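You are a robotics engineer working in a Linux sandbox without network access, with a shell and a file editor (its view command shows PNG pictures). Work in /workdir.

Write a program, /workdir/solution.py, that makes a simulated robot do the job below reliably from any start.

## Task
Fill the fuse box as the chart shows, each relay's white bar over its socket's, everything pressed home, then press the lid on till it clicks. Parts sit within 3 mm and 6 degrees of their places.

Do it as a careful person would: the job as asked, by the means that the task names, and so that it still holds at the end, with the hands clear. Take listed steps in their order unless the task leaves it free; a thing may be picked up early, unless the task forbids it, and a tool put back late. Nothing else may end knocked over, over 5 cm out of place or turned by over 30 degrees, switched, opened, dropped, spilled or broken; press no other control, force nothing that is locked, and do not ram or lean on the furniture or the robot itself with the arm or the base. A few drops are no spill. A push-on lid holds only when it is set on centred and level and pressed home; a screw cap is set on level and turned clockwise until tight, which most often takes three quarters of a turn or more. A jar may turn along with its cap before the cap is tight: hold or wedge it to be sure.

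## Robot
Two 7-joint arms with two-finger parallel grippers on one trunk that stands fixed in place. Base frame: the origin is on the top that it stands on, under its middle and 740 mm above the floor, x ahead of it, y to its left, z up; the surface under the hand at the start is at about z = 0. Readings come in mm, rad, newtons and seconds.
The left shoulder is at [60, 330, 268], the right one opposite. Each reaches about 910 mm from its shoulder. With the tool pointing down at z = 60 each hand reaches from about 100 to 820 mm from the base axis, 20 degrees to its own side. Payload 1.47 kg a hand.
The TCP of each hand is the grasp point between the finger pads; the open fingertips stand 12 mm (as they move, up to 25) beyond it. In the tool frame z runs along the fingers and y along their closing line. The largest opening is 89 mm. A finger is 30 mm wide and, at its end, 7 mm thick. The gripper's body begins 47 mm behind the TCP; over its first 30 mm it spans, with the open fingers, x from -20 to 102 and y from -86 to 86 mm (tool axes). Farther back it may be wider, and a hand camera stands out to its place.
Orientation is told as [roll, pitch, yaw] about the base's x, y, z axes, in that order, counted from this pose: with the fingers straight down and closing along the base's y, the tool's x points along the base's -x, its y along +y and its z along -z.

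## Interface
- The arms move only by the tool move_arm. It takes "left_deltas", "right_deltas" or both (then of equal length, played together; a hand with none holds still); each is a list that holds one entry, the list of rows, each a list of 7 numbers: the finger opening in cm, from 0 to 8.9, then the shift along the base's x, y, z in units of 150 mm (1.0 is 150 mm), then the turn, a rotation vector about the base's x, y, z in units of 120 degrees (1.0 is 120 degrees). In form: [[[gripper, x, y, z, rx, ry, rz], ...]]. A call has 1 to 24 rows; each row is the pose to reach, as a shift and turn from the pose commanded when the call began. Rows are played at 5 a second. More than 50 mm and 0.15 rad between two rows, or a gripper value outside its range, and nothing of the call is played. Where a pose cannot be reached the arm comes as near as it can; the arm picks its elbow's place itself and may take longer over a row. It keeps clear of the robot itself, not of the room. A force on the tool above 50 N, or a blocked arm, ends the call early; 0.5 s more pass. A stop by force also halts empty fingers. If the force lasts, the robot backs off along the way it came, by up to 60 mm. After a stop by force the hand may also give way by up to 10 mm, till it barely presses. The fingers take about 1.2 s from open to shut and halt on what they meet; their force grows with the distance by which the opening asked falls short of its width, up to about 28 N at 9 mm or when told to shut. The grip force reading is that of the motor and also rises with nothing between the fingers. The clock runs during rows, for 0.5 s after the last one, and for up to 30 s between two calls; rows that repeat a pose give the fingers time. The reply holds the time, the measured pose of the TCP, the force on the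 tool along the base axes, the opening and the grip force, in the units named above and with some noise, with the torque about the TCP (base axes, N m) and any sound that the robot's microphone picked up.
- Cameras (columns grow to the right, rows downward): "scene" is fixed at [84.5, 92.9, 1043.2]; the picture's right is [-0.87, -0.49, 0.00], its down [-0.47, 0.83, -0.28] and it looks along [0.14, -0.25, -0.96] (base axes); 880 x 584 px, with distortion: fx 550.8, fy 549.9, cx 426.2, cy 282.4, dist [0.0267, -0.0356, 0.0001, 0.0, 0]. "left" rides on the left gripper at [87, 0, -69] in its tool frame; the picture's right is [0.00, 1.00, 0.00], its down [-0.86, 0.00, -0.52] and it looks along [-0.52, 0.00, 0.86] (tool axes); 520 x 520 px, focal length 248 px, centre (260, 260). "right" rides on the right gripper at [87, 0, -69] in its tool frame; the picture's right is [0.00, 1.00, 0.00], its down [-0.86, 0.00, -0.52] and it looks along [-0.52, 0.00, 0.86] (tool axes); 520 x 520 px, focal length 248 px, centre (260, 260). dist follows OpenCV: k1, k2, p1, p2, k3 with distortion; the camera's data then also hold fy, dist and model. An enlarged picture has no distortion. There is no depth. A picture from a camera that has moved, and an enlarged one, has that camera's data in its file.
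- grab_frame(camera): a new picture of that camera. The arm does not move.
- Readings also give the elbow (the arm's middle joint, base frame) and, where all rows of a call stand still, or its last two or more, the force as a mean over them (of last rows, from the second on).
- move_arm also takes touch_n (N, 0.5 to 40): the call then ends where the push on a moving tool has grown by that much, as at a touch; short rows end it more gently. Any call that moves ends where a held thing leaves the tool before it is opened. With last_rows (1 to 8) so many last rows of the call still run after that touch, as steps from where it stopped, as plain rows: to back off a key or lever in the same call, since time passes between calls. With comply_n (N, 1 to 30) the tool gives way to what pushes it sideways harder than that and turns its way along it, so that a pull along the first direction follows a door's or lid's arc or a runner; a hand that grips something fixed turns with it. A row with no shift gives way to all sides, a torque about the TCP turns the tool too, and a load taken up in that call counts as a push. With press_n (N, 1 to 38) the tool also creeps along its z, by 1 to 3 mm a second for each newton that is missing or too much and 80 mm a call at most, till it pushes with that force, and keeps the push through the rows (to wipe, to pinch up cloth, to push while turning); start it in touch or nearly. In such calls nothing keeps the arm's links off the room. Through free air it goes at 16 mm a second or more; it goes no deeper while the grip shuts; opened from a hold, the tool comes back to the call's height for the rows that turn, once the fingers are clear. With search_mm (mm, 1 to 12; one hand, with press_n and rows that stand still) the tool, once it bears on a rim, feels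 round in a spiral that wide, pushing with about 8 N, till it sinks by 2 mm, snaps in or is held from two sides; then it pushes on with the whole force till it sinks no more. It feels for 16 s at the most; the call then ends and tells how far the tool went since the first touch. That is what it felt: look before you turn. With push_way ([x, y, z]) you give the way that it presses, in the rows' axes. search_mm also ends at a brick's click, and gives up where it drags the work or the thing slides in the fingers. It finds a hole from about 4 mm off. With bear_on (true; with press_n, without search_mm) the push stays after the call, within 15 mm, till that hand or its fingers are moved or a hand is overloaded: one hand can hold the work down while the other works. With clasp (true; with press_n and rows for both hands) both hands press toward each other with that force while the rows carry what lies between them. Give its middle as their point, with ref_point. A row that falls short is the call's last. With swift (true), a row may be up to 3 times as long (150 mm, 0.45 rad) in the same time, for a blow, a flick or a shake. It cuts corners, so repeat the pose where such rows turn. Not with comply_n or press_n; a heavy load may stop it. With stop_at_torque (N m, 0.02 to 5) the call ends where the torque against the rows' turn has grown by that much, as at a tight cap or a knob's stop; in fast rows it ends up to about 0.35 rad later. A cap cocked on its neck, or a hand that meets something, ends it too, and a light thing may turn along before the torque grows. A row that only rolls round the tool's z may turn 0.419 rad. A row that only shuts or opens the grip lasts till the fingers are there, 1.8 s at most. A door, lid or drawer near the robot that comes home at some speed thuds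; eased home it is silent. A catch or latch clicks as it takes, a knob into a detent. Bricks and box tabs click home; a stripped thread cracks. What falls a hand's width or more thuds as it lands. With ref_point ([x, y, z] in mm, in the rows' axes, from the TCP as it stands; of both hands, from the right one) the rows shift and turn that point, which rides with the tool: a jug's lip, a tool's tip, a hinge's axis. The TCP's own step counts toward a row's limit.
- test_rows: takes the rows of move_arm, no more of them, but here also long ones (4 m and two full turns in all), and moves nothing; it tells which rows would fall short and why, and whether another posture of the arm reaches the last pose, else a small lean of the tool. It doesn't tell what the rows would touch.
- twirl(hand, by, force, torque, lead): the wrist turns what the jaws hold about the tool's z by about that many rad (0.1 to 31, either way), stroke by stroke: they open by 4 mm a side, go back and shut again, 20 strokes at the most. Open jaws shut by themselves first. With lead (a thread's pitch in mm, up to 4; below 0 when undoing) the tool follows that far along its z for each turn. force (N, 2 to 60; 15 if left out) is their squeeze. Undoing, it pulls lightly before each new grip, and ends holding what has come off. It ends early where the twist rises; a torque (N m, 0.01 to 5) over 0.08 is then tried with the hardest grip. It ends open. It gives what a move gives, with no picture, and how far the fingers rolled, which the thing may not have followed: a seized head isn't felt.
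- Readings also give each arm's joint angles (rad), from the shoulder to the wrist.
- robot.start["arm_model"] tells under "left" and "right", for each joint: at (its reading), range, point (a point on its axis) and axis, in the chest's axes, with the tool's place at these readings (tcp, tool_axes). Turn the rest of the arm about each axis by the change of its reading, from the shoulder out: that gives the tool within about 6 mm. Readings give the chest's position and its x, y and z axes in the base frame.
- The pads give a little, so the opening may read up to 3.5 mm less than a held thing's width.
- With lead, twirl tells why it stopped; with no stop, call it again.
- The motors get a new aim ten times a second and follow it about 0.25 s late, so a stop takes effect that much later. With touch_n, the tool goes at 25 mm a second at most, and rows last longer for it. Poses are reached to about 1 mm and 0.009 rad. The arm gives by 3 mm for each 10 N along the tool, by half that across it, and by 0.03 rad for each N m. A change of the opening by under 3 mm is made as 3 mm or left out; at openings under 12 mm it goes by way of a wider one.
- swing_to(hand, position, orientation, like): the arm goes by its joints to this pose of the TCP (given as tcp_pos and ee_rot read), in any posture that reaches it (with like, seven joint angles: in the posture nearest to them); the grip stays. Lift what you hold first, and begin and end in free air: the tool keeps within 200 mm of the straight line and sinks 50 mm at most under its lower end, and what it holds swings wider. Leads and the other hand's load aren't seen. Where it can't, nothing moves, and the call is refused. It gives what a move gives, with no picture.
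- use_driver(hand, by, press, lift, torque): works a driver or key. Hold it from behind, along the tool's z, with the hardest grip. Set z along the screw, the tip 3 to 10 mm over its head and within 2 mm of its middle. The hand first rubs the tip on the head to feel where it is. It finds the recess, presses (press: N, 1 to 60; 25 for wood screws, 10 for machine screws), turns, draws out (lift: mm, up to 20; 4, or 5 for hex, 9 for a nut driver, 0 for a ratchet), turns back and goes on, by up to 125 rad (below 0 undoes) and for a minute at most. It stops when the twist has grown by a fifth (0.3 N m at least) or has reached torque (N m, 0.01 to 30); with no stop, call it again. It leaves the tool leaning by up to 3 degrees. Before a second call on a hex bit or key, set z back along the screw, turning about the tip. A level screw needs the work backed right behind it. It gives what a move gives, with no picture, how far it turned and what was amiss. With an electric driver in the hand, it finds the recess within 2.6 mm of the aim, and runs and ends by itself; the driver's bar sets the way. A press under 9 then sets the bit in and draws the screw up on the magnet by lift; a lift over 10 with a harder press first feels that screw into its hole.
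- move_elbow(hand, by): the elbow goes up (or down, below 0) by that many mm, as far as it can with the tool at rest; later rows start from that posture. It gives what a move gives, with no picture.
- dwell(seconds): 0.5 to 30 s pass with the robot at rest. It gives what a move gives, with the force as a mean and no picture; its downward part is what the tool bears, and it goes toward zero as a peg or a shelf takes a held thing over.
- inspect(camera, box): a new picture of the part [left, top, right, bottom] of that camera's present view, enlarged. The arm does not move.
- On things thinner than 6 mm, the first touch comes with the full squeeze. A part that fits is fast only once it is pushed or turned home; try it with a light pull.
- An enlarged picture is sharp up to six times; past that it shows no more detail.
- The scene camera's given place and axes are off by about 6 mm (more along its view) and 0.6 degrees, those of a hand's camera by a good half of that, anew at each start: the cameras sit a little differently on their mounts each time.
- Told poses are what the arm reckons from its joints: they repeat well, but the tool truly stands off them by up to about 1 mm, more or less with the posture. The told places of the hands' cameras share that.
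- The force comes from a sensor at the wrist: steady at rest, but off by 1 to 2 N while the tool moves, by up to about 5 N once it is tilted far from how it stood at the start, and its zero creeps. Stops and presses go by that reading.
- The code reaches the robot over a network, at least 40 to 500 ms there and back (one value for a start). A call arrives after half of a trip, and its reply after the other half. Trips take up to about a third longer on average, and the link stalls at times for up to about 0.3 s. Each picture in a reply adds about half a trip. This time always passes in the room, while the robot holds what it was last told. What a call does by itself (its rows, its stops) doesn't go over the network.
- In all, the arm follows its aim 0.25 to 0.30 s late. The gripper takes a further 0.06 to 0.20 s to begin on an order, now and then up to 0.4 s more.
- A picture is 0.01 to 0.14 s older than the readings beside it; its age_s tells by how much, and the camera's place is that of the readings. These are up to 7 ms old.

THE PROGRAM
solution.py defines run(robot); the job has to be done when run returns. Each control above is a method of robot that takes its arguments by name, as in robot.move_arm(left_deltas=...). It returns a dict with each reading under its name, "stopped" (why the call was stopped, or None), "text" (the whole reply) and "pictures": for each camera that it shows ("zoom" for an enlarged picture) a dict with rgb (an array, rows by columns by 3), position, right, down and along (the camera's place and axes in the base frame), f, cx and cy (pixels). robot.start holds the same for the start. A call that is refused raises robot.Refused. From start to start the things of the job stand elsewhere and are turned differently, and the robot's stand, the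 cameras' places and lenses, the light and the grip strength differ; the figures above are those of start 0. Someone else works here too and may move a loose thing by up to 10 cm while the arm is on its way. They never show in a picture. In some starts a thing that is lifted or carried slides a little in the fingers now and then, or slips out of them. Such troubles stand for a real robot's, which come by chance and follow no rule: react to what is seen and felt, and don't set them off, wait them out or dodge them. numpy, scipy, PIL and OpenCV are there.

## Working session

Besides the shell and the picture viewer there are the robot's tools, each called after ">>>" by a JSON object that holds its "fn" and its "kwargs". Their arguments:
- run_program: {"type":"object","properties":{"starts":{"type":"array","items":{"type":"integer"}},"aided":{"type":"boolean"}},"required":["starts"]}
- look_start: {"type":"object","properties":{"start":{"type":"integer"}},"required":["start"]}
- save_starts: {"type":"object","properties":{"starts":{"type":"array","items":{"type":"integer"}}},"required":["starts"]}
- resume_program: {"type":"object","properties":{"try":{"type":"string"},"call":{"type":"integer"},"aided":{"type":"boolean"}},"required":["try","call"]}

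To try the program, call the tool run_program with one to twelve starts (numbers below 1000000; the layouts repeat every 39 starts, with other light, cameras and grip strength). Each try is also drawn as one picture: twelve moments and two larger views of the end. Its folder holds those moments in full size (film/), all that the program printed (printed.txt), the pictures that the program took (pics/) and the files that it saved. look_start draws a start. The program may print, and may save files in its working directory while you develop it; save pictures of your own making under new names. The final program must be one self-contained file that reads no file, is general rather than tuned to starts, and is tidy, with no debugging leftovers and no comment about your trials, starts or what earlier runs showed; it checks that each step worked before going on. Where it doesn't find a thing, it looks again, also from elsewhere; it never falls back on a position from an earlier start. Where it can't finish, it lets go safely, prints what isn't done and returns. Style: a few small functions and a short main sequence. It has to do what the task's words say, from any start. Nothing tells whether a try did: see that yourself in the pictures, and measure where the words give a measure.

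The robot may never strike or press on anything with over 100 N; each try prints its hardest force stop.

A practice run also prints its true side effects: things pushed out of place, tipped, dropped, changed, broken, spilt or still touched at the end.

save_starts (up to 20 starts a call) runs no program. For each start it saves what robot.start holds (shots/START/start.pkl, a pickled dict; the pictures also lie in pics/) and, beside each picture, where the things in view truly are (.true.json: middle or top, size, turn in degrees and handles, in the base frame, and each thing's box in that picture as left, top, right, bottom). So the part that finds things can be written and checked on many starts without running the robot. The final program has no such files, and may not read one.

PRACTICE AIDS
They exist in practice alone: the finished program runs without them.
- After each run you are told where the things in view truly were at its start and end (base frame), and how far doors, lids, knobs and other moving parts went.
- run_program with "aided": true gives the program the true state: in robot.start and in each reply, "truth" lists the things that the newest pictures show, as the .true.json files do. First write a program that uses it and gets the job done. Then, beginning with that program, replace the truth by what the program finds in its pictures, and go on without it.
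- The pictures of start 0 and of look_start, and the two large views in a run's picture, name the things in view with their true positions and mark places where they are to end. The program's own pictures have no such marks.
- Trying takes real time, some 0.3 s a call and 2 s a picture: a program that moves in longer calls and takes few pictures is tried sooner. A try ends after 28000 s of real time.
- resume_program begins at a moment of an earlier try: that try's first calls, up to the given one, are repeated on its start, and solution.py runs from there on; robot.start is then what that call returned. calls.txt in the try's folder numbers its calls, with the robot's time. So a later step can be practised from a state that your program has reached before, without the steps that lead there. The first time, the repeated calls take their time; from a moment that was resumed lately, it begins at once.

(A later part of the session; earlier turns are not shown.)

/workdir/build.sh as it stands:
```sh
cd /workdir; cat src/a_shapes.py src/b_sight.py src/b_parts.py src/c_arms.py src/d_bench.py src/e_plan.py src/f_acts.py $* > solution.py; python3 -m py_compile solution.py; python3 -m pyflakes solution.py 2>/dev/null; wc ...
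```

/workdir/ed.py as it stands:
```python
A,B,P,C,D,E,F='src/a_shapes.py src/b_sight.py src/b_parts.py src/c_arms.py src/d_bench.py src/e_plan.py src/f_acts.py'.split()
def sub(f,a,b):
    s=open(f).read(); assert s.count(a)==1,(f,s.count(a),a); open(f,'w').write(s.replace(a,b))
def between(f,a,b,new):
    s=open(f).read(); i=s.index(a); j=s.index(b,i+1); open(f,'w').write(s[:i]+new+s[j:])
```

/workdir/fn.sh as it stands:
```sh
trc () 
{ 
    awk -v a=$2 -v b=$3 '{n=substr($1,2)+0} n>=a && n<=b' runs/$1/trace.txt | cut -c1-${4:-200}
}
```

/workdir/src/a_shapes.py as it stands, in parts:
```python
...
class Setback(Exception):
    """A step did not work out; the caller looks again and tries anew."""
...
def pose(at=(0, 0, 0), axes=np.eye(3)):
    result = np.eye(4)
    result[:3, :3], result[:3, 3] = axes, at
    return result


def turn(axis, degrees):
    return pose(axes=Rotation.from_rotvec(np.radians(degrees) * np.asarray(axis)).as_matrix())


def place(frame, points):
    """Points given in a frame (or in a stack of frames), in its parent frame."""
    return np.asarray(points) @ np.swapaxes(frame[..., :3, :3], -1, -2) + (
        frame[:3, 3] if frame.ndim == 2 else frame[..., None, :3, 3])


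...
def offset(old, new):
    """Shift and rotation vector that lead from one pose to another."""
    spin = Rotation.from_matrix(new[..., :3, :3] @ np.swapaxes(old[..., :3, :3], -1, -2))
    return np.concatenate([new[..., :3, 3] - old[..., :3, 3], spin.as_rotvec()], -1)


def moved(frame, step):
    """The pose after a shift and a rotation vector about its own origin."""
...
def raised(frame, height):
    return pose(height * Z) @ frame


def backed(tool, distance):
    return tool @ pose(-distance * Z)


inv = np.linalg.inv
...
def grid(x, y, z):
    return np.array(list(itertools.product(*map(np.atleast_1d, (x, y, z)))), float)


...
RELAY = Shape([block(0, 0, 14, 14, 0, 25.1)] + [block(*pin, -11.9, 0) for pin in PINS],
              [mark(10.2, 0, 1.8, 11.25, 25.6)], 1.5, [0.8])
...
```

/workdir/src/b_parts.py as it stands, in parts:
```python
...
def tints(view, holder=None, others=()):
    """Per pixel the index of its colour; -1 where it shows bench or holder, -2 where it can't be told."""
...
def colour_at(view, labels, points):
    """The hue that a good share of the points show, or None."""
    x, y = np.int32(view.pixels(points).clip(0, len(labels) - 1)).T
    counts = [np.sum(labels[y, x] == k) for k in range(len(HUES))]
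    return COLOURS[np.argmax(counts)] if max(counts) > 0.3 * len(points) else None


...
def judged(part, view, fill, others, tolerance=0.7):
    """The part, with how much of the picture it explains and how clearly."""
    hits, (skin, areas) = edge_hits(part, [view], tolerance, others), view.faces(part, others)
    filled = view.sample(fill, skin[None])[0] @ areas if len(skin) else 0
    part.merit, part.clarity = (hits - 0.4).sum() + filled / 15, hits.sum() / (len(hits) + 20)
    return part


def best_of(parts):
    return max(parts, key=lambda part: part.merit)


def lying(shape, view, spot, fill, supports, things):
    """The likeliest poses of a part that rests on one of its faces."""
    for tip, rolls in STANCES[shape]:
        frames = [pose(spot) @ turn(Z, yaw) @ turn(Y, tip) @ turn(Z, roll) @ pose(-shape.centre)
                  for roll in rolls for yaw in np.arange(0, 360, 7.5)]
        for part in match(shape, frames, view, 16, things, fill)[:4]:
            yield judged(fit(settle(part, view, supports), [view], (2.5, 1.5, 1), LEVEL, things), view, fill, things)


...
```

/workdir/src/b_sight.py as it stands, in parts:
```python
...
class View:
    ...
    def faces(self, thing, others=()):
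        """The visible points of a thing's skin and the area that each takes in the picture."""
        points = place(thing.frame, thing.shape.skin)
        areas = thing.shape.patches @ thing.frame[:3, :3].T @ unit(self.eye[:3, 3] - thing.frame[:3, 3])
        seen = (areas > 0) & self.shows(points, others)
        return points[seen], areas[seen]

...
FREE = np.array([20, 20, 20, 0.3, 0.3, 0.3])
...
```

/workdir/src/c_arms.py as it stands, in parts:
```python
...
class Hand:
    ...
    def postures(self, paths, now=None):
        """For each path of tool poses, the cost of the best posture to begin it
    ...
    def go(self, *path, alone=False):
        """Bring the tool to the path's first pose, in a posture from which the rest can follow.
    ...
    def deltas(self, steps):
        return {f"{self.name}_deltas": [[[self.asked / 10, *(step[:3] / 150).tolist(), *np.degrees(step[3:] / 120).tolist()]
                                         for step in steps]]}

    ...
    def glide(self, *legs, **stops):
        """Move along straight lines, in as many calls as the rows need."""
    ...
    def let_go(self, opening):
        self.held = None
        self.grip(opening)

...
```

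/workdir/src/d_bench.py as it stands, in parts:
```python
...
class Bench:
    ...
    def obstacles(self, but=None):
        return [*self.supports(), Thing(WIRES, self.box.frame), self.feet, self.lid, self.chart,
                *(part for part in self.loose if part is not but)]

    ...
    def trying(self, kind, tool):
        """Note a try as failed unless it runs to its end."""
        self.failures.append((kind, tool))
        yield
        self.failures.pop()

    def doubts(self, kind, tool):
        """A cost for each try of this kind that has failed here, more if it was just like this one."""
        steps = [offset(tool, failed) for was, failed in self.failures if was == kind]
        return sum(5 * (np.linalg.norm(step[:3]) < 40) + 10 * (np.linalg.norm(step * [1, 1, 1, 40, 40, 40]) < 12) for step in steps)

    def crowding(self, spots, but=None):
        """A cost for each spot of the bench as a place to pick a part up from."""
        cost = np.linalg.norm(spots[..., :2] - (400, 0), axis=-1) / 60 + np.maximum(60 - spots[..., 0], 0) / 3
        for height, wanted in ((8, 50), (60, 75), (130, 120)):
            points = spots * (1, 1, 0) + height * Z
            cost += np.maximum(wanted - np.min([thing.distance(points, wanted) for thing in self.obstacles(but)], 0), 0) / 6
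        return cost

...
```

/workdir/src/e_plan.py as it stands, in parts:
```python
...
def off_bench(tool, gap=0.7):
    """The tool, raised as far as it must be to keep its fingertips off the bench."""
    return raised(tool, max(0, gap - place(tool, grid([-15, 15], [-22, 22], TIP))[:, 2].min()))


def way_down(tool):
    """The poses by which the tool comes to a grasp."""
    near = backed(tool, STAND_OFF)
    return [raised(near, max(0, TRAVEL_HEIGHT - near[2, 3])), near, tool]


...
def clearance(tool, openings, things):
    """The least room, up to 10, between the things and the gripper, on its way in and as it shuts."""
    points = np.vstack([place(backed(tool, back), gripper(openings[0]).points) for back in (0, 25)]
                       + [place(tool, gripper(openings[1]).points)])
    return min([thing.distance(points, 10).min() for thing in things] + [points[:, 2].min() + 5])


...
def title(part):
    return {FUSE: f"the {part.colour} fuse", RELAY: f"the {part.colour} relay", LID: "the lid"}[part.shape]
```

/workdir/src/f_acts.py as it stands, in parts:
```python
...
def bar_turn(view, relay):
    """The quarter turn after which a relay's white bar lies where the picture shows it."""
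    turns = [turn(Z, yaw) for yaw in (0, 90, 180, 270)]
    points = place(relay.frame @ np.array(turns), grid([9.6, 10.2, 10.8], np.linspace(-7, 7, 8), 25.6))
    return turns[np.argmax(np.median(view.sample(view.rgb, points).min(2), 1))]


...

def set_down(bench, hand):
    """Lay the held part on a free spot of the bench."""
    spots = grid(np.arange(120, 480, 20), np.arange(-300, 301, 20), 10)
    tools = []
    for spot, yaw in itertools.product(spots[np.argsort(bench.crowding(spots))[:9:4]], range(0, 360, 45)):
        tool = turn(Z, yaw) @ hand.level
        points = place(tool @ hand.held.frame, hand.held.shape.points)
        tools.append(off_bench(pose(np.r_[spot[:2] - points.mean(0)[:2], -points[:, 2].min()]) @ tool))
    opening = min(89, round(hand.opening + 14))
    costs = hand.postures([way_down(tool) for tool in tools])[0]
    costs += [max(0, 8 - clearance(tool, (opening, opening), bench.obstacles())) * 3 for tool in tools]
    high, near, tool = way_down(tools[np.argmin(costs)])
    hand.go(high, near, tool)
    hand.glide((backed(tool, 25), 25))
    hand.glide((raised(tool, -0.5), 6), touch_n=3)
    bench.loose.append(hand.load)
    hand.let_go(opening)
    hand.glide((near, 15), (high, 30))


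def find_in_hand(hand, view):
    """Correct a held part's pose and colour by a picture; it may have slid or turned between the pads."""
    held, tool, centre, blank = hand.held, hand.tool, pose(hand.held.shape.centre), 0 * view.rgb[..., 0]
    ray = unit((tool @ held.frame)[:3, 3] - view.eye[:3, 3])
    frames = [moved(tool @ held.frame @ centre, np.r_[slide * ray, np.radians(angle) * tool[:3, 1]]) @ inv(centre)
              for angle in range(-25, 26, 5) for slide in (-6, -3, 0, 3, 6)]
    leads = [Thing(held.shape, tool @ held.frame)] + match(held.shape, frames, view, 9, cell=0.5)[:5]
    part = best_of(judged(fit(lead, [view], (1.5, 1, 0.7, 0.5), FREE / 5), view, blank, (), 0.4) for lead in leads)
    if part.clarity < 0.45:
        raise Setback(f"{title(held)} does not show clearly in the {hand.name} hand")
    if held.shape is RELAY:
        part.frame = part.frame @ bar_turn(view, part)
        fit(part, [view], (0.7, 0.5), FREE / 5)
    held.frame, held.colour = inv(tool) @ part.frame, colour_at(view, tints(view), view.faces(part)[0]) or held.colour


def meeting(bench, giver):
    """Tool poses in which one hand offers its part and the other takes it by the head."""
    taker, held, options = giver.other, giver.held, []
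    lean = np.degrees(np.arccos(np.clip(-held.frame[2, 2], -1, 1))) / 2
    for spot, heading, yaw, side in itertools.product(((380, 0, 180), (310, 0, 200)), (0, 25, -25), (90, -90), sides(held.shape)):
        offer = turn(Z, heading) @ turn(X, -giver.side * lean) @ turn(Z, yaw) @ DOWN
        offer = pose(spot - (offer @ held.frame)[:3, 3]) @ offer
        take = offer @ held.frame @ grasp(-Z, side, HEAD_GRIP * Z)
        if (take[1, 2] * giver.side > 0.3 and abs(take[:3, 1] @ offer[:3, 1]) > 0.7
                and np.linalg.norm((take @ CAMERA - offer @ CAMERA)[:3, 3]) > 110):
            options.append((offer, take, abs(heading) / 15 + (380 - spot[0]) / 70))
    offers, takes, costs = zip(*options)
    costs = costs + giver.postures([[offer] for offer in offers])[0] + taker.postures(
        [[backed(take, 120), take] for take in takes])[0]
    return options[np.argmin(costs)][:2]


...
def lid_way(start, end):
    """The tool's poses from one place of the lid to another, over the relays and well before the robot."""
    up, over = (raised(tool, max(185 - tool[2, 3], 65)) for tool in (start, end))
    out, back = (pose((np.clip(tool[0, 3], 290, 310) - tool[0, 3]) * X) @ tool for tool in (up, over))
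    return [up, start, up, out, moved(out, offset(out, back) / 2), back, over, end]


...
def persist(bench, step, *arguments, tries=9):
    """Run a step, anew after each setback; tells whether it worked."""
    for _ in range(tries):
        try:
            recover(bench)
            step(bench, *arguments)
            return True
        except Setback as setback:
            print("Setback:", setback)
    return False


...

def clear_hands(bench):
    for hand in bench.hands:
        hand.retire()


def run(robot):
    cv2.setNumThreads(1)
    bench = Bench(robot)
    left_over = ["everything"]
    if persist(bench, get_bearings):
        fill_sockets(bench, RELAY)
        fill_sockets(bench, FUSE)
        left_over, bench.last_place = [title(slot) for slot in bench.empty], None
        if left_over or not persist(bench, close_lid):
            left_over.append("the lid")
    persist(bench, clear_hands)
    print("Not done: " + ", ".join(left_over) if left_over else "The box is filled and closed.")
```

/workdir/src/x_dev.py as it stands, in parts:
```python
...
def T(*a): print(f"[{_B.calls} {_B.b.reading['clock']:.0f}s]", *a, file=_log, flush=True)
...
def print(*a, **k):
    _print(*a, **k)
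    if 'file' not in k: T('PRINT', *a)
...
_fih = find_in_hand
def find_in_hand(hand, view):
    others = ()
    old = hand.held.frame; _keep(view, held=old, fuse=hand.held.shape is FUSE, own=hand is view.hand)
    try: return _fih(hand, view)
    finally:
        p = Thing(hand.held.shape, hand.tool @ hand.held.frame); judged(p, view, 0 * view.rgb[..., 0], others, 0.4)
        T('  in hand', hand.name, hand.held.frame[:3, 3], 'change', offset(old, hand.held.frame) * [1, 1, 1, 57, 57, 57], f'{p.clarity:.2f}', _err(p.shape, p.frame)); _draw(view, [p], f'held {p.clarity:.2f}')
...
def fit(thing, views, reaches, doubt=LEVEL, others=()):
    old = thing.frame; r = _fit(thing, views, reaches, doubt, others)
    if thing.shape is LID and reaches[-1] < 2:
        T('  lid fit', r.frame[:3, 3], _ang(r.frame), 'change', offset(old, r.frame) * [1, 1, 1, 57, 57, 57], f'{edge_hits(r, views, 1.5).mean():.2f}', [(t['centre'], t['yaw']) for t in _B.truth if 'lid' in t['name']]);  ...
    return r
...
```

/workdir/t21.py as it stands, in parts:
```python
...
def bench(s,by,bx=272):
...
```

```bash
cd /workdir && python3 - <<'EOF'
from ed import *
between(F, "    part = best_of(judged(fit(lead, [view], (1.5, 1, 0.7, 0.5)", "def meeting(", '''    leads = [judged(fit(lead, [view], (1.5, 1, 0.7, 0.5), FREE / 5), view, blank, (), 0.4) for lead in leads]
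    part = blend(leads)
    if part.clarity < 0.45:
        raise Setback(f"{title(held)} does not show clearly in the {hand.name} hand")
    if held.shape is RELAY:
        part.frame = part.frame @ bar_turn(view, part)
    held.frame = inv(tool) @ part.frame
    held.colour = colour_at(view, tints(view), view.faces(part)[0]) or held.colour


''')
sub(P, "def lying(shape,", '''def blend(parts):
    """The best of some guesses at one part, drawn toward those that are nearly as good."""
    best = best_of(parts)
    steps = offset(best.frame, np.array([part.frame for part in parts]))
    best.frame = moved(best.frame, np.average(steps, 0, np.exp([(part.merit - best.merit) / 6 for part in parts])))
    return best


def lying(shape,''')
between(F, "def set_down(", "def find_in_hand(", '''def free_place(bench, hand, opening):
    """The tool pose that lays the held part on a free spot of the bench."""
    spots, tools = grid(np.arange(120, 480, 20), np.arange(-300, 301, 20), 10), []
    for spot, yaw in itertools.product(spots[np.argsort(bench.crowding(spots))[:9:4]], range(0, 360, 45)):
        tool = turn(Z, yaw) @ hand.level
        points = place(tool @ hand.held.frame, hand.held.shape.points)
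        tools.append(off_bench(pose(np.r_[spot[:2] - points.mean(0)[:2], -points[:, 2].min()]) @ tool))
    rooms = np.array([clearance(tool, (opening, opening), bench.obstacles()) for tool in tools])
    costs = hand.postures([way_down(tool) for tool in tools])[0] + [bench.doubts("lay", tool) for tool in tools]
    return tools[np.argmin(costs + 3 * np.maximum(8 - rooms, 0))]


def set_down(bench, hand):
    opening = min(89, round(hand.opening + 14))
    high, near, tool = way_down(free_place(bench, hand, opening))
    with bench.trying("lay", tool):
        hand.go(high, near, tool)
        hand.glide((backed(tool, 25), 25))
        hand.glide((raised(tool, -0.5), 6), touch_n=3)
    bench.loose.append(hand.load)
    hand.let_go(opening)
    hand.glide((near, 15), (high, 30))


''')
sub(F, '''        except Setback as setback:
            print("Setback:", setback)
    return False
''', '''        except (Setback, ValueError, IndexError) as setback:  # the last two: nothing usable in a picture or plan
            print("Setback:", setback)
    return False
''')
sub(F, '''def clear_hands(bench):
''', '''def unload(bench):
    """The last resort: lower whatever is still held till it touches, and let go of it."""
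    for hand in bench.hands:
        with contextlib.suppress(Setback):
            if hand.held:
                hand.glide((raised(hand.tool, 20 - hand.tool[2, 3]), 5), touch_n=3)
                hand.let_go(hand.opening + 14)


def clear_hands(bench):
''')
sub(F, '''    persist(bench, clear_hands)
''', '''    if not persist(bench, clear_hands):
        unload(bench)
        left_over += [] if persist(bench, clear_hands) else ["clearing the hands"]
''')
EOF
cat > src/x_fault.py <<'EOF'

# ---- development only: drop things on purpose to try the recovery
import os as _os
_S = int(_os.getcwd().split('start')[-1]); _N = Counter()
_PLAN = {80: dict(own=[2, 9], lid='lift'), 81: dict(own=[6, 11], lid='over'), 82: dict(offer=[2], own=[4], lid='aside'),
         83: dict(offer=[5], own=[10], lid='half'), 84: dict(own=[1, 5, 12], lid='over'), 85: dict(offer=[1, 6], lid='half')}[80 + (_S - 80) % 6]
def _drop(hand):
    T('DROP', title(hand.held), hand.tool[:3, 3]); asked = hand.asked
    for hand.asked in (hand.opening + 12, hand.opening + 12, asked):
        hand.bench.robot.move_arm(**hand.deltas(np.zeros((1, 6))))
    hand.glide((hand.tool, 10))
_fih2 = find_in_hand
def find_in_hand(hand, view):
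    kind = 'own' if hand is view.hand else 'offer'; _N[kind] += 1
    if _N[kind] in _PLAN.get(kind, ()): _drop(hand)
    return _fih2(hand, view)
_carry = carry_lid
def carry_lid(hand, tool):
    _N['lid'] += 1; how = _PLAN['lid'] if _N['lid'] == 1 else None
    if how == 'lift': hand.glide((raised(hand.tool, 50), 25)); _drop(hand)
    if how == 'half': hand.glide(*((stop, 25) for stop in lid_way(hand.tool, tool)[2:5])); _drop(hand)
    _carry(hand, tool)
    if how == 'over': _drop(hand)
_bas = box_as_seen
def box_as_seen(bench, hand, point):
    c = _bas(bench, hand, point)
    if not bench.empty and _PLAN['lid'] == 'aside' and not _N['aside']:
        _N['aside'] = 1; T('ASIDE'); c = pose((9, 9, 0)) @ c
    return c
EOF
sh build.sh src/x_dev.py src/x_fault.py
```

```text
1785 solution.py
```

>>> {"fn": "run_program", "kwargs": {"starts": [80,81,82,83,84,85], "aided": true}}

```text
start 80: the program ran to its end; ended at 2673 s after 812 calls; force stops 0; side effects: none; picture: runs/032_start80/film.png
truly, at the start (base frame, mm): yellow blade fuse middle [377.0, 73.0, 4.0], turned -173.0 degrees; red blade fuse middle [90.0, 151.0, 4.0], turned 47.0 degrees; green blade fuse middle [148.0, 51.0, 4.0], turned 126.0 degrees; blue blade fuse middle [385.0, -93.0, 4.0], turned 133.0 degrees; orange blade fuse middle [159.0, -216.0, 4.0], turned 37.0 degrees; green blade fuse middle [186.0, 33.0, 4.0], turned 108.0 degrees; white blade fuse middle [113.0, 214.0, 4.0], turned -16.0 degrees; lamp relay middle [339.0, 264.0, 19.0], turned -179.0 degrees; flasher relay middle [330.0, 2.0, 14.0], turned 72.0 degrees; lamp relay middle [381.0, -212.0, 14.0], turned 27.0 degrees; horn relay middle [414.0, 225.0, 19.0], turned 45.0 degrees; fuse box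 lid middle [273.0, -497.0, 39.0], turned -144.0 degrees; fuse chart middle [572.0, -175.0, 133.0], turned -100.0 degrees; black wire spool middle [715.0, 190.0, 35.0], turned 90.0 degrees; insulating tape middle [710.0, -500.0, 10.0], turned -90.0 degrees; yellow wire spool middle [735.0, 300.0, 35.0], turned 90.0 degrees
truly, at the end (base frame, mm): yellow blade fuse middle [245.0, -59.0, 50.0], turned -90.0 degrees; red blade fuse middle [245.0, -86.0, 50.0], turned 90.0 degrees; green blade fuse middle [245.0, -113.0, 50.0], turned 90.0 degrees; blue blade fuse middle [245.0, -140.0, 51.0], turned 90.0 degrees; orange blade fuse middle [245.0, -167.0, 50.0], turned -90.0 degrees; green blade fuse middle [245.0, -194.0, 50.0], turned 90.0 degrees; white blade fuse middle [245.0, -221.0, 50.0], turned 90.0 degrees; lamp relay middle [306.0, -65.0, 54.0], turned -89.0 degrees; flasher relay middle [307.0, -115.0, 53.0], turned -90.0 degrees; lamp relay middle [381.0, -212.0, 14.0], turned 27.0 degrees; horn relay middle [307.0, -215.0, 53.0], turned -89.0 degrees; fuse box lid middle [274.0, -498.0, 39.0], turned -145.0 degrees; notebook middle [660.0, 780.0, 7.0], turned -102.0 degrees; torch middle [700.0, -660.0, 22.0], turned -40.0 degrees
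Setback: the blue relay slipped from the left hand
Setback: the black relay is no longer where it was seen
Setback: there is no way to grip the black relay
Setback: there is no way to grip the black relay
Setback: there is no way to grip the black relay
Setback: there is no way to grip the black relay
Setback: there is no way to grip the black relay
Setback: there is no way to grip the black relay
Setback: there is no way to grip the black relay
Setback: there is no way to grip the black relay
Setback: there is no way to grip the black relay
Setback: the orange fuse slipped from the right hand
Not done: the black relay, the lid
real 4898 cpu 1731

start 81: the program ran to its end; ended at 932 s after 417 calls; force stops 0; side effects: none; picture: runs/032_start81/film.png
truly, at the start (base frame, mm): yellow blade fuse middle [464.0, -154.0, 4.0], turned 139.0 degrees; red blade fuse middle [371.0, 10.0, 4.0], turned -149.0 degrees; green blade fuse middle [36.0, 102.0, 4.0], turned -22.0 degrees; blue blade fuse middle [168.0, 196.0, 4.0], turned -155.0 degrees; orange blade fuse middle [353.0, -84.0, 4.0], turned -77.0 degrees; green blade fuse middle [464.0, 151.0, 4.0], turned -3.0 degrees; white blade fuse middle [122.0, -58.0, 4.0], turned -179.0 degrees; lamp relay middle [176.0, 257.0, 19.0], turned -25.0 degrees; flasher relay middle [352.0, 70.0, 19.0], turned 134.0 degrees; lamp relay middle [355.0, 255.0, 19.0], turned 176.0 degrees; horn relay middle [393.0, -90.0, 14.0], turned -72.0 degrees; fuse box lid middle [248.0, -385.0, 39.0], turned -9.0 degrees; fuse chart middle [623.0, -180.0, 133.0], turned -91.0 degrees; insulating tape middle [710.0, -500.0, 10.0], turned -90.0 degrees; yellow wire spool middle [735.0, 300.0, 35.0], turned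 90.0 degrees; black wire spool middle [715.0, 190.0, 35.0], turned 90.0 degrees
truly, at the end (base frame, mm): yellow blade fuse middle [245.0, -59.0, 50.0], turned -90.0 degrees; red blade fuse middle [245.0, -86.0, 50.0], turned -90.0 degrees; green blade fuse middle [245.0, -194.0, 50.0], turned -90.0 degrees; blue blade fuse middle [280.0, -128.0, 47.0], turned -145.0 degrees; orange blade fuse middle [270.0, -150.0, 44.0], turned 80.0 degrees; green blade fuse middle [245.0, -113.0, 50.0], turned 90.0 degrees; white blade fuse middle [245.0, -221.0, 50.0], turned 90.0 degrees; lamp relay middle [307.0, -165.0, 53.0], turned -90.0 degrees; flasher relay middle [307.0, -114.0, 54.0], turned -90.0 degrees; lamp relay middle [307.0, -65.0, 53.0], turned -90.0 degrees; horn relay middle [307.0, -215.0, 53.0], turned -90.0 degrees; fuse box lid middle [248.0, -385.0, 39.0], turned -9.0 degrees; notebook middle [660.0, 780.0, 7.0], turned -102.0 degrees; torch middle [700.0, -660.0, 22.0], turned -40.0 degrees
Setback: the yellow relay is no longer where it was seen
Setback: the blue fuse slipped from the left hand
Setback: the orange fuse slipped from the right hand
Setback: there is no way to grip the blue fuse or the orange fuse
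Setback: there is no way to grip the blue fuse or the orange fuse
Setback: there is no way to grip the blue fuse or the orange fuse
Setback: there is no way to grip the blue fuse or the orange fuse
Setback: there is no way to grip the blue fuse or the orange fuse
Setback: there is no way to grip the blue fuse or the orange fuse
Setback: there is no way to grip the blue fuse or the orange fuse
Setback: there is no way to grip the blue fuse or the orange fuse
Not done: the blue fuse, the orange fuse, the lid
real 1810 cpu 372

start 82: the program ran to its end; ended at 5839 s after 1526 calls; force stops 0; side effects: none; picture: runs/032_start82/film.png
truly, at the start (base frame, mm): yellow blade fuse middle [34.0, 217.0, 4.0], turned -22.0 degrees; red blade fuse middle [97.0, 144.0, 4.0], turned -134.0 degrees; green blade fuse middle [206.0, -55.0, 5.0], turned 161.0 degrees; blue blade fuse middle [363.0, -306.0, 4.0], turned 77.0 degrees; green blade fuse middle [318.0, 111.0, 4.0], turned -176.0 degrees; white blade fuse middle [116.0, -88.0, 4.0], turned 118.0 degrees; lamp relay middle [51.0, -80.0, 19.0], turned -122.0 degrees; flasher relay middle [374.0, 73.0, 19.0], turned -76.0 degrees; lamp relay middle [54.0, -178.0, 19.0], turned 128.0 degrees; horn relay middle [132.0, -21.0, 19.0], turned 168.0 degrees; fuse box lid middle [192.0, -536.0, 39.0], turned -12.0 degrees; fuse chart middle [590.0, -256.0, 133.0], turned -83.0 degrees; insulating tape middle [660.0, -550.0, 10.0], turned -90.0 degrees; torch middle [650.0, -710.0, 22.0], turned -40.0 degrees; black wire spool middle [665.0, 140.0, 35.0], turned 90.0 degrees
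truly, at the end (base frame, mm): yellow blade fuse middle [195.0, -109.0, 50.0], turned 90.0 degrees; red blade fuse middle [195.0, -136.0, 50.0], turned -90.0 degrees; green blade fuse middle [195.0, -244.0, 50.0], turned -90.0 degrees; blue blade fuse middle [195.0, -190.0, 50.0], turned -90.0 degrees; orange blade fuse middle [418.0, 2.0, 4.0], turned 135.0 degrees; green blade fuse middle [195.0, -163.0, 50.0], turned 90.0 degrees; white blade fuse middle [195.0, -271.0, 50.0], turned 90.0 degrees; lamp relay middle [230.0, -222.0, 54.0], turned -90.0 degrees; flasher relay middle [257.0, -164.0, 54.0], turned -90.0 degrees; lamp relay middle [257.0, -115.0, 53.0], turned -90.0 degrees; horn relay middle [257.0, -265.0, 53.0], turned -90.0 degrees; fuse box lid middle [192.0, -536.0, 39.0], turned -12.0 degrees; notebook middle [610.0, 730.0, 7.0], turned -102.0 degrees; torch middle [650.0, -710.0, 22.0], turned -40.0 degrees; insulating tape middle [660.0, -550.0, 10.0], turned -90.0 degrees
Setback: the black relay slipped from the left hand
Setback: the black relay is no longer where it was seen
Setback: the black relay is no longer where it was seen
Setback: the black relay is no longer where it was seen
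Setback: the black relay is no longer where it was seen
Setback: the black relay is no longer where it was seen
Setback: the black relay is no longer where it was seen
Setback: the black relay is no longer where it was seen
Setback: the fingers got no proper hold of the black relay
Setback: the red fuse slipped from the right hand
Setback: the orange fuse did not go onto its seat
Setback: the fingers got no proper hold of the orange fuse
Setback: the orange fuse did not go onto its seat
Setback: the orange fuse did not go onto its seat
Setback: the orange fuse did not go onto its seat
Setback: the orange fuse did not go onto its seat
Setback: the orange fuse did not go onto its seat
Setback: the orange fuse did not go onto its seat
Setback: the orange fuse did not go onto its seat
Not done: the black relay, the orange fuse, the lid
real 9207 cpu 3993

start 83: the program ran to its end; ended at 1215 s after 571 calls; force stops 0; side effects: none; picture: runs/032_start83/film.png
truly, at the start (base frame, mm): yellow blade fuse middle [148.0, -28.0, 4.0], turned -131.0 degrees; red blade fuse middle [484.0, 179.0, 4.0], turned -159.0 degrees; green blade fuse middle [97.0, 137.0, 4.0], turned 164.0 degrees; blue blade fuse middle [419.0, -117.0, 4.0], turned 104.0 degrees; orange blade fuse middle [366.0, 195.0, 4.0], turned 169.0 degrees; green blade fuse middle [424.0, 314.0, 4.0], turned -175.0 degrees; white blade fuse middle [126.0, 199.0, 4.0], turned -9.0 degrees; lamp relay middle [415.0, 133.0, 19.0], turned -60.0 degrees; flasher relay middle [293.0, 87.0, 19.0], turned 65.0 degrees; lamp relay middle [100.0, 75.0, 19.0], turned -16.0 degrees; horn relay middle [256.0, 391.0, 19.0], turned 69.0 degrees; fuse box lid middle [295.0, -279.0, 39.0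], turned 7.0 degrees; black wire spool middle [715.0, 290.0, 35.0], turned 90.0 degrees; fuse chart middle [594.0, -139.0, 133.0], turned -88.0 degrees; yellow wire spool middle [735.0, 400.0, 35.0], turned 90.0 degrees; red wire spool middle [720.0, 510.0, 35.0], turned 90.0 degrees
truly, at the end (base frame, mm): yellow blade fuse middle [245.0, 41.0, 50.0], turned -90.0 degrees; red blade fuse middle [245.0, 14.0, 50.0], turned -90.0 degrees; green blade fuse middle [245.0, -94.0, 50.0], turned 90.0 degrees; blue blade fuse middle [245.0, -40.0, 50.0], turned 90.0 degrees; orange blade fuse middle [245.0, -67.0, 50.0], turned 90.0 degrees; green blade fuse middle [245.0, -13.0, 50.0], turned -90.0 degrees; white blade fuse middle [245.0, -121.0, 50.0], turned 90.0 degrees; lamp relay middle [307.0, 35.0, 53.0], turned -90.0 degrees; flasher relay middle [307.0, -14.0, 54.0], turned -90.0 degrees; lamp relay middle [307.0, -64.0, 54.0], turned -90.0 degrees; horn relay middle [307.0, -114.0, 54.0], turned -90.0 degrees; fuse box lid middle [318.0, -162.0, 67.0], turned 27.0 degrees; notebook middle [660.0, 880.0, 7.0], turned -102.0 degrees; torch middle [700.0, -560.0, 22.0], turned -40.0 degrees
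Setback: the orange fuse slipped from the right hand
Setback: the red fuse slipped from the right hand
Setback: the red fuse is no longer where it was seen
Setback: the red fuse is no longer where it was seen
Setback: the lid slipped from the left hand
Setback: the fingers missed the lid's handle
Setback: the fingers missed the lid's handle
Setback: the lid is not to be seen
Setback: the lid is not to be seen
Setback: the lid is not to be seen
Setback: the lid is not to be seen
Setback: the lid is not to be seen
Setback: the lid is not to be seen
Not done: the lid
real 2049 cpu 406

start 84: the program ran to its end; ended at 2661 s after 895 calls; force stops 0; side effects: none; picture: runs/032_start84/film.png
truly, at the start (base frame, mm): yellow blade fuse middle [443.0, -89.0, 4.0], turned -60.0 degrees; red blade fuse middle [229.0, 237.0, 4.0], turned -177.0 degrees; green blade fuse middle [108.0, -29.0, 4.0], turned 100.0 degrees; blue blade fuse middle [51.0, 63.0, 4.0], turned 18.0 degrees; orange blade fuse middle [414.0, 3.0, 4.0], turned -33.0 degrees; green blade fuse middle [204.0, -282.0, 20.0], turned 1.0 degrees; white blade fuse middle [358.0, 98.0, 4.0], turned -134.0 degrees; lamp relay middle [160.0, -144.0, 19.0], turned -90.0 degrees; flasher relay middle [153.0, -276.0, 19.0], turned -83.0 degrees; lamp relay middle [436.0, -165.0, 19.0], turned 27.0 degrees; horn relay middle [357.0, -24.0, 19.0], turned 75.0 degrees; fuse box lid middle [213.0, -569.0, 39.0], turned 22.0 degrees; fuse chart middle [642.0, -227.0, 133.0], turned -90.0 degrees; black wire spool middle [715.0, 90.0, 35.0], turned 90.0 degrees
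truly, at the end (base frame, mm): fuse box lid middle [272.0, -240.0, 61.0], turned 90.0 degrees; notebook middle [660.0, 680.0, 7.0], turned -102.0 degrees; torch middle [700.0, -760.0, 22.0], turned -40.0 degrees; insulating tape middle [710.0, -600.0, 10.0], turned -90.0 degrees
truly, parts that move: brown mailer right lid wing turns from 90 (shut) to 0 (open) degrees: 0 at the start, 0 to 0 on the way, 0 at the end
Setback: the black relay slipped from the left hand
Setback: the black relay is no longer where it was seen
Setback: the black relay slipped from the right hand
Setback: the fingertips did not get to the green fuse
Setback: the blue fuse slipped from the left hand
Setback: the green fuse is no longer where it was seen
Setback: the green fuse did not go onto its seat
Setback: the green fuse did not go onto its seat
Setback: the green fuse did not go onto its seat
Setback: the green fuse did not go onto its seat
Setback: the blue fuse is no longer where it was seen
Setback: the lid slipped from the right hand
The box is filled and closed.
real 4528 cpu 1164

start 85: the program ran to its end; ended at 2709 s after 920 calls; force stops 2, the hardest at 75 N; side effects: none; picture: runs/032_start85/film.png
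truly, at the start (base frame, mm): yellow blade fuse middle [386.0, 219.0, 4.0], turned -162.0 degrees; red blade fuse middle [397.0, -85.0, 4.0], turned 144.0 degrees; green blade fuse middle [224.0, 279.0, 4.0], turned 139.0 degrees; blue blade fuse middle [402.0, -127.0, 4.0], turned 136.0 degrees; orange blade fuse middle [285.0, 235.0, 4.0], turned 158.0 degrees; green blade fuse middle [443.0, 146.0, 4.0], turned 64.0 degrees; white blade fuse middle [336.0, -61.0, 4.0], turned -80.0 degrees; lamp relay middle [160.0, 75.0, 19.0], turned 43.0 degrees; flasher relay middle [104.0, 115.0, 19.0], turned 124.0 degrees; lamp relay middle [443.0, 35.0, 19.0], turned -175.0 degrees; horn relay middle [255.0, -52.0, 19.0], turned 120.0 degrees; fuse box lid middle [204.0, -468.0, 39.0], turned 96.0 degrees; fuse chart middle [552.0, -247.0, 133.0], turned -85.0 degrees; black wire spool middle [715.0, 140.0, 35.0], turned 90.0 degrees
truly, at the end (base frame, mm): yellow blade fuse middle [245.0, -109.0, 50.0], turned -90.0 degrees; red blade fuse middle [245.0, -136.0, 50.0], turned 90.0 degrees; green blade fuse middle [245.0, -163.0, 50.0], turned 90.0 degrees; blue blade fuse middle [245.0, -190.0, 50.0], turned -90.0 degrees; orange blade fuse middle [245.0, -217.0, 50.0], turned -90.0 degrees; green blade fuse middle [245.0, -244.0, 50.0], turned 90.0 degrees; white blade fuse middle [245.0, -271.0, 50.0], turned 90.0 degrees; lamp relay middle [307.0, -215.0, 53.0], turned -91.0 degrees; flasher relay middle [307.0, -165.0, 53.0], turned -90.0 degrees; lamp relay middle [307.0, -115.0, 53.0], turned -90.0 degrees; horn relay middle [307.0, -266.0, 54.0], turned -90.0 degrees; fuse box lid middle [272.0, -190.0, 61.0], turned 90.0 degrees; torch middle [700.0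, -710.0, 22.0], turned -40.0 degrees
Setback: stopped (right hand): the force on the tool passed its limit at 75 N (the readings are from after the stop); the commanded pose is now the measured one
Setback: stopped (right hand): the force on the tool passed its limit at 50 N (the readings are from after the stop); the commanded pose is now the measured one
Setback: the yellow fuse is no longer where it was seen
Setback: the orange fuse slipped from the left hand
Setback: the green fuse is no longer where it was seen
Setback: the green fuse is no longer where it was seen
Setback: the fingers got no proper hold of the green fuse
Setback: the fingers got no proper hold of the white fuse
Setback: the fingers got no proper hold of the green fuse
Setback: the white fuse is no longer where it was seen
Setback: the red fuse is no longer where it was seen
Setback: the fingers got no proper hold of the red fuse
Setback: the fingers got no proper hold of the red fuse
Setback: the red fuse slipped from the left hand
Setback: the blue fuse is no longer where it was seen
Setback: the lid slipped from the right hand
The box is filled and closed.
real 4900 cpu 1604
```

```bash
cd /workdir
. ./fn.sh; grep -B9 -A2 "passed its limit at" runs/032_start85/trace.txt | cut -c1-190 | head -32; echo; grep "black relay\|DROP" runs/032_start80/trace.txt | grep -v "merit -\|merit [0-9] \|merit [12][0-9] " | head -22 | cut -c1-170
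```

```text
[55 133s] plan the black relay plug left [442.1  35.8  44.9] [4.9 0.  0. ]  open 41 w 28.0 cost 0.4 0.2s
[58 138s]  move left {'touch_n': 6} [442.2  35.8  44.4] F [ 0.4  0.3 -0.1] open 41.2  []
[59 142s]  grip left 28.1 27.8 [0.7 0.6 0.2]
[60 142s]  move left {'touch_n': 10} [442.3  35.9  64.3] F [ 0.3  0.1 -0.3] open 28.1  []
[65 150s]   in hand left [-1.7  0.3 34.3] change [-1.7  0.3  1.6 -0.3  0.  -0.1] 0.75 vs lamp relay [-0.2  1.4 -1.8] tilt 0
[66 150s]   box corr [-0.7  0.1 -0.4] [ 0.1 -0.   0. ]
[68 153s]  move left {'press_n': 12, 'comply_n': 1.5} [ 306.5 -115.6   83.8] F [ 0.3  1.8 10.6] open 28.1  []
[69 156s]  move left {'press_n': 23, 'comply_n': 1.5} [ 306.5 -115.4   79. ] F [ 0.1  1.3 21.8] open 28.1  ['heard: snap']
[72 162s] plan the yellow relay plug right [105.3 115.8  44.9] [33.1 -0.   0. ]  open 41 w 28.0 cost 2.1 1.1s
[74 166s]   swing_to stopped (right hand): the force on the tool passed its limit at 75 N (the readings are from after the stop); the commanded pose is now the measured one []
[74 168s] PRINT Setback: stopped (right hand): the force on the tool passed its limit at 75 N (the readings are from after the stop); the commanded pose is now the measured one
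[74 168s] plan the black relay plug right [160.4  75.9  44.9] [-48.  -0.   0.]  open 41 w 28.0 cost 2.0 1.0s
[75 168s]   swing_to stopped (right hand): the force on the tool passed its limit at 50 N (the readings are from after the stop); the commanded pose is now the measured one []
[75 171s] PRINT Setback: stopped (right hand): the force on the tool passed its limit at 50 N (the readings are from after the stop); the commanded pose is now the measured one
[75 171s] plan the yellow relay plug right [105.3 115.8  44.9] [-146.9    0.    -0. ]  open 41 w 28.0 cost 6.4 0.8s
[78 178s]   recognise the yellow relay [104.6 116.2  24.4] [-146.7    0.     0. ] merit 129 0.84 2.4s vs flasher relay [ 0.6  1.2 -0.5] tilt 0

[39 73s]   recognise the black relay [337.5 262.1  24.4] [-90.1  -0.    0. ] merit 169 0.83 2.7s vs lamp relay [-1.5 -1.9 -0.5] tilt 0
[42 73s]   recognise the black relay [ 386.5 -211.8   14. ] [108.3  -0.   90. ] merit 124 0.73 2.8s vs lamp relay [-0.1 -1.7 -0. ] tilt 90
[44 73s]   recognise the black relay [ 364.9 -432.5   14. ] [36.8 90.   0. ] merit 40 0.22 12.5s vs fuse box lid [ 87.2  61.  -25. ] tilt 0
[45 73s]   recognise the black relay [ 342.4 -399.6   14. ] [-151.9  -90.     0. ] merit 38 0.29 14.6s vs fuse box lid [ 64.2  94.7 -25. ] tilt 0
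[52 73s]   recognise the black relay [587.8 224.8  17.2] [124.6  -9.1  83.2] merit 43 0.58 11.6s vs horn relay [168.9  -3.5  -2.5] tilt 0
[53 73s]   recognise the black relay [ 567.1 -447.5   19.5] [-10.9 -68.8  55.4] merit 38 0.46 10.4s vs fuse chart [  -1.  -268.4 -114.7] tilt 0
[58 194s]   recognise the black relay [439.4 514.4  21.7] [ 18.4  20.1 -58.7] merit 37 0.37 10.6s vs lamp relay [101.  245.2  -0.2] tilt 0
[59 194s]   recognise the black relay [ 73.5 510.   26.5] [ 90.  -26.1  -3.6] merit 56 0.43 11.2s vs white blade fuse [-39.2 298.6  17.2] tilt 87
[89 301s]   recognise the black relay [324.1 504.7  22.3] [ 136.8   37.3 -147.3] merit 41 0.30 14.8s vs lamp relay [-14.9 245.1   7.2] tilt 0
[93 301s]   recognise the black relay [415.7 513.2  24.4] [145.3   0.   -0. ] merit 32 0.48 13.6s vs lamp relay [ 76.7 249.2  -0.5] tilt 0
[112 410s]   recognise the black relay [433.6 504.7  20.2] [ 105.4   45.1 -169.6] merit 45 0.52 8.3s vs lamp relay [ 94.5 244.9   5.3] tilt 0
[115 410s]   recognise the black relay [319.5 -32.   45.8] [-129.5  -72.3   41.9] merit 33 0.46 13.4s vs flasher relay [-10.1 -39.7  30.5] tilt 90
[120 448s]   recognise the black relay [111.5 496.2  22.4] [ 92.2 -47.7  52.6] merit 30 0.34 12.7s vs white blade fuse [ -6.2 284.6  16. ] tilt 87
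[136 494s] plan the black relay plug right [337.5 262.1  44.9] [-90.1  -0.    0. ]  open 41 w 28.0 cost 1.5 0.2s
[139 529s]   recognise the black relay [337.  263.6  24.4] [-88.9   0.    0. ] merit 136 0.84 2.7s vs lamp relay [-2.  -0.4 -0.5] tilt 0
[139 529s] plan the black relay plug right [337.  263.6  44.9] [-88.9   0.    0. ]  open 41 w 28.0 cost 0.7 0.2s
[159 563s]   recognise the black relay [ 334.7 -382.7   24.5] [17.1  0.   0. ] merit 40 0.34 13.1s vs fuse box lid [ 61.7 114.3 -20.4] tilt 0
[162 563s]   recognise the black relay [555.2 151.6  19.8] [-37.2 -21.7  99.3] merit 57 0.54 12.5s vs horn relay [144.5 -68.5   1.7] tilt 0
[172 601s]   recognise the black relay [489.1  30.2  17.7] [ 21.9  12.8 -84.5] merit 39 0.55 13.5s vs yellow blade fuse [114.2 -48.3  13.2] tilt 87
[176 653s]   recognise the black relay [437.1 511.9  22.6] [-84.2  30.8  47.3] merit 42 0.40 9.9s vs horn relay [ 27.2 289.4   0.1] tilt 0
[206 751s]   recognise the black relay [374.3 528.3  17. ] [ 54.8  79.1 148.4] merit 31 0.39 11.9s vs horn relay [-39.4 309.1  -1. ] tilt 0
[236 868s]   recognise the black relay [427.8 502.5  22.1] [-43.2 -32.3 147. ] merit 48 0.52 8.2s vs horn relay [ 14.1 281.6   7.3] tilt 0
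```

```bash
cd /workdir && sed -n 70,79p runs/032_start85/calls.txt | cut -c1-330; ls runs/032_start85 | grep -v "^[ok][0-9]"; ls runs/032_start85/film | head -20; ls runs/032_start85/pics | sed -n 1,60p | tr '\n' ' '; cat src/x_res.py; cat src/x_probe2.py | head -20
```

```text
70 159.2 s move_arm
71 160.7 s move_arm
72 161.7 s move_arm
73 166.3 s swing_to
74 168.2 s swing_to
75 170.7 s swing_to
76 176.2 s swing_to
77 177.7 s move_arm
78 177.8 s inspect
79 181.6 s move_arm
calls.txt
film
film.png
pics
printed.txt
solution.py
trace.txt
00_0s.png
01_58s.png
02_133s.png
03_206s.png
04_330s.png
05_676s.png
06_855s.png
07_1176s.png
08_1490s.png
09_1851s.png
10_2529s.png
11_2709s.png
000_left.json 000_left.png 000_right.json 000_right.png 000_scene.json 000_scene.png 006_left.json 006_left.png 010_right.json 010_right.png 013_right.json 013_right.png 014_zoom.json 014_zoom.png 018_zoom.json 018_zoom.png 021_zoom.json 021_zoom.png 024_zoom.json 024_zoom.png 025_left.json 025_left.png 031_zoom.json 031_zoom.png 034_zoom.json 034_zoom.png 036_zoom.json 036_zoom.png 037_right.json 037_right.png 040_right.json 040_right.png 041_zoom.json 041_zoom.png 042_zoom.json 042_zoom.png 044_zoom.json 044_zoom.png 045_zoom.json 045_zoom.png 047_zoom.json 047_zoom.png 048_zoom.json 048_zoom.png 050_zoom.json 050_zoom.png 051_zoom.json 051_zoom.png 053_zoom.json 053_zoom.png 054_zoom.json 054_zoom.png 056_zoom.json 056_zoom.png 057_zoom.json 057_zoom.png 058_zoom.json 058_zoom.png 060_zoom.json 060_zoom.png def resumed(robot, s):
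    np.set_printoptions(precision=1,suppress=True,linewidth=170)
    import sys; sys.path.insert(0,'/workdir'); import tools
    st=dict(tools.start(s%39)); st.update({k:v for k,v in robot.start.items() if k!='pictures'})
    class R:
        start=st; Refused=robot.Refused
        def __getattr__(s,n): return getattr(robot,n)
    return Bench(R())
def show(h,tag):
    r=h.bench.reading; print(tag,h.tool[:3,3],np.degrees(h.read('ee_rot')),'F',h.read('wrist_force'),'T',h.read('wrist_torque')*10,'snap' in r['text'],(r['stopped'] or '')[-70:-45])
def run(robot):
    np.set_printoptions(precision=1,suppress=True,linewidth=170)
    b=Bench(robot); b.chart=Thing(CHART,pose((900,-600,0)))
    s=int(round(robot.start['left_tcp_pos'][0]*10))
    for hand in b.hands: hand.glide((eased(hand.tool, 100), 35))
    at=np.array([197,199,8.6]); h=b.hands[1]
    def tr():
        r=robot.grab_frame(camera=h.name); t=min([t for t in r['truth'] if 'green blade' in t['name']],key=lambda t:np.linalg.norm(t['centre']-at)); return np.array(t['centre'])
    extra={}
    def one(variant,way,lean,yaw):
        nonlocal at
        tool=turn(Z,yaw)@turn(*lean)@DOWN
        tips = place(tool, grid([-15, 15], [-6.3, 6.3], fingertip(0))); touch = tips[tips[:, 2] < tips[:, 2].min() + 0.1].mean(0)
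        tool=pose(at-touch)@tool
        if np.linalg.norm(offset(h.tool,tool)[3:])>.7 or np.linalg.norm(offset(h.tool,tool)[:2])>150: h.glide((raised(h.tool,60),30)); h.go(*way_down(tool)); h.grip(0)
        h.glide((raised(tool,50),30)); c0=tr()
        h.glide((raised(tool,10),20)); h.glide((raised(tool,-3),6),touch_n=3)
        kind,force,pace=variant; end=pose(way)@h.tool
        if kind=='pre':
            b.call('move_arm',**h.deltas(np.zeros((3,6))),press_n=force,push_way=[0,0,-1]); h.glide((pose(way)@h.tool,pace),press_n=force,push_way=[0,0,-1],**extra)
```

```bash
cd /workdir && cat > solution.py <<'EOF'
def run(robot):
    s = robot.start
    for k in s:
        if k.startswith(('left', 'right')): print(k, s[k])
    robot.grab_frame(camera='scene'); robot.grab_frame(camera='right')
EOF
```

```text
(no output)
```

>>> {"fn": "resume_program", "kwargs": {"try": "032_start85", "call": 73}}

```text
start 85: the program ran to its end; ended at 167 s after 2 calls; force stops 0; side effects: none; picture: runs/033_start85/film.png
truly, at the start (base frame, mm): yellow blade fuse middle [386.0, 219.0, 4.0], turned -162.0 degrees; red blade fuse middle [397.0, -85.0, 4.0], turned 144.0 degrees; green blade fuse middle [224.0, 279.0, 4.0], turned 139.0 degrees; blue blade fuse middle [402.0, -127.0, 4.0], turned 136.0 degrees; orange blade fuse middle [285.0, 235.0, 4.0], turned 158.0 degrees; green blade fuse middle [443.0, 146.0, 4.0], turned 64.0 degrees; white blade fuse middle [336.0, -61.0, 4.0], turned -80.0 degrees; lamp relay middle [160.0, 75.0, 19.0], turned 43.0 degrees; flasher relay middle [104.0, 115.0, 19.0], turned 124.0 degrees; lamp relay middle [443.0, 35.0, 19.0], turned -175.0 degrees; horn relay middle [255.0, -52.0, 19.0], turned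 120.0 degrees; fuse box lid middle [204.0, -468.0, 39.0], turned 96.0 degrees; fuse chart middle [552.0, -247.0, 133.0], turned -85.0 degrees; black wire spool middle [715.0, 140.0, 35.0], turned 90.0 degrees
truly, at the end (base frame, mm): yellow blade fuse middle [386.0, 219.0, 4.0], turned -162.0 degrees; red blade fuse middle [359.0, -89.0, 4.0], turned 143.0 degrees; green blade fuse middle [224.0, 279.0, 4.0], turned 139.0 degrees; blue blade fuse middle [363.0, -130.0, 4.0], turned 134.0 degrees; orange blade fuse middle [285.0, 235.0, 4.0], turned 158.0 degrees; green blade fuse middle [443.0, 146.0, 4.0], turned 64.0 degrees; white blade fuse middle [322.0, -54.0, 4.0], turned -82.0 degrees; lamp relay middle [160.0, 75.0, 19.0], turned 43.0 degrees; flasher relay middle [104.0, 115.0, 19.0], turned 124.0 degrees; lamp relay middle [307.0, -115.0, 53.0], turned -90.0 degrees; horn relay middle [255.0, -52.0, 19.0], turned 120.0 degrees; fuse box lid middle [204.0, -468.0, 39.0], turned 96.0 degrees; notebook middle [660.0, 730.0, 7.0], turned -102.0 degrees; torch middle [700.0, -710.0, 22.0], turned -40.0 degrees
left_tcp_pos [438.2, 713.5, 331.8]
left_ee_rot [-0.014, -0.014, 1.768]
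left_wrist_force [0.7, 0.3, -0.1]
left_wrist_torque [-0.04, 0.09, 0.01]
left_opening 36.7
left_finger_force 0.0
left_joint angles [1.492, -0.337, -2.087, 1.499, -0.298, 1.457, -1.965]
left_elbow [96.0, 454.0, 536.0]
right_tcp_pos [438.8, -711.8, 331.5]
right_ee_rot [0.009, -0.012, -1.766]
right_wrist_force [-0.2, -0.1, -0.5]
right_wrist_torque [0.01, -0.03, -0.01]
right_opening 88.7
right_finger_force 0.1
right_joint angles [1.497, -0.34, -2.087, 1.496, -0.304, 1.464, -1.962]
right_elbow [96.9, -455.1, 536.0]
```

>>> {"fn": "resume_program", "kwargs": {"try": "032_start85", "call": 74}}

```text
start 85: the program ran to its end; ended at 168 s after 2 calls; force stops 1, the hardest at 50 N; side effects: none; picture: runs/034_start85/film.png
truly, at the start (base frame, mm): yellow blade fuse middle [386.0, 219.0, 4.0], turned -162.0 degrees; red blade fuse middle [397.0, -85.0, 4.0], turned 144.0 degrees; green blade fuse middle [224.0, 279.0, 4.0], turned 139.0 degrees; blue blade fuse middle [402.0, -127.0, 4.0], turned 136.0 degrees; orange blade fuse middle [285.0, 235.0, 4.0], turned 158.0 degrees; green blade fuse middle [443.0, 146.0, 4.0], turned 64.0 degrees; white blade fuse middle [336.0, -61.0, 4.0], turned -80.0 degrees; lamp relay middle [160.0, 75.0, 19.0], turned 43.0 degrees; flasher relay middle [104.0, 115.0, 19.0], turned 124.0 degrees; lamp relay middle [443.0, 35.0, 19.0], turned -175.0 degrees; horn relay middle [255.0, -52.0, 19.0], turned 120.0 degrees; fuse box lid middle [204.0, -468.0, 39.0], turned 96.0 degrees; fuse chart middle [552.0, -247.0, 133.0], turned -85.0 degrees; black wire spool middle [715.0, 140.0, 35.0], turned 90.0 degrees
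truly, at the end (base frame, mm): yellow blade fuse middle [386.0, 219.0, 4.0], turned -162.0 degrees; red blade fuse middle [362.0, -28.0, 4.0], turned 150.0 degrees; green blade fuse middle [224.0, 279.0, 4.0], turned 139.0 degrees; blue blade fuse middle [363.0, -69.0, 4.0], turned 139.0 degrees; orange blade fuse middle [285.0, 235.0, 4.0], turned 158.0 degrees; green blade fuse middle [443.0, 146.0, 4.0], turned 64.0 degrees; white blade fuse middle [317.0, -50.0, 4.0], turned -81.0 degrees; lamp relay middle [160.0, 75.0, 19.0], turned 43.0 degrees; flasher relay middle [104.0, 115.0, 19.0], turned 124.0 degrees; lamp relay middle [307.0, -115.0, 53.0], turned -90.0 degrees; horn relay middle [255.0, -52.0, 19.0], turned 120.0 degrees; fuse box lid middle [204.0, -468.0, 39.0], turned 96.0 degrees; fuse chart middle [482.0, -192.0, 133.0], turned -87.0 degrees; insulating tape middle [710.0, -550.0, 10.0], turned -90.0 degrees
left_tcp_pos [438.4, 713.3, 331.6]
left_ee_rot [-0.016, -0.012, 1.765]
left_wrist_force [0.1, 0.3, 0.2]
left_wrist_torque [-0.05, 0.0, 0.0]
left_opening 36.7
left_finger_force 0.0
left_joint angles [1.485, -0.339, -2.08, 1.501, -0.3, 1.456, -1.967]
left_elbow [95.0, 455.0, 536.0]
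right_tcp_pos [515.3, -399.9, 275.9]
right_ee_rot [-0.035, 0.127, -1.185]
right_wrist_force [-0.1, -1.9, -0.6]
right_wrist_torque [0.21, 0.02, -0.01]
right_opening 88.7
right_finger_force 0.1
right_joint angles [1.531, -0.243, -1.604, 1.859, -0.147, 1.365, -1.988]
right_elbow [109.9, -404.1, 552.0]
```

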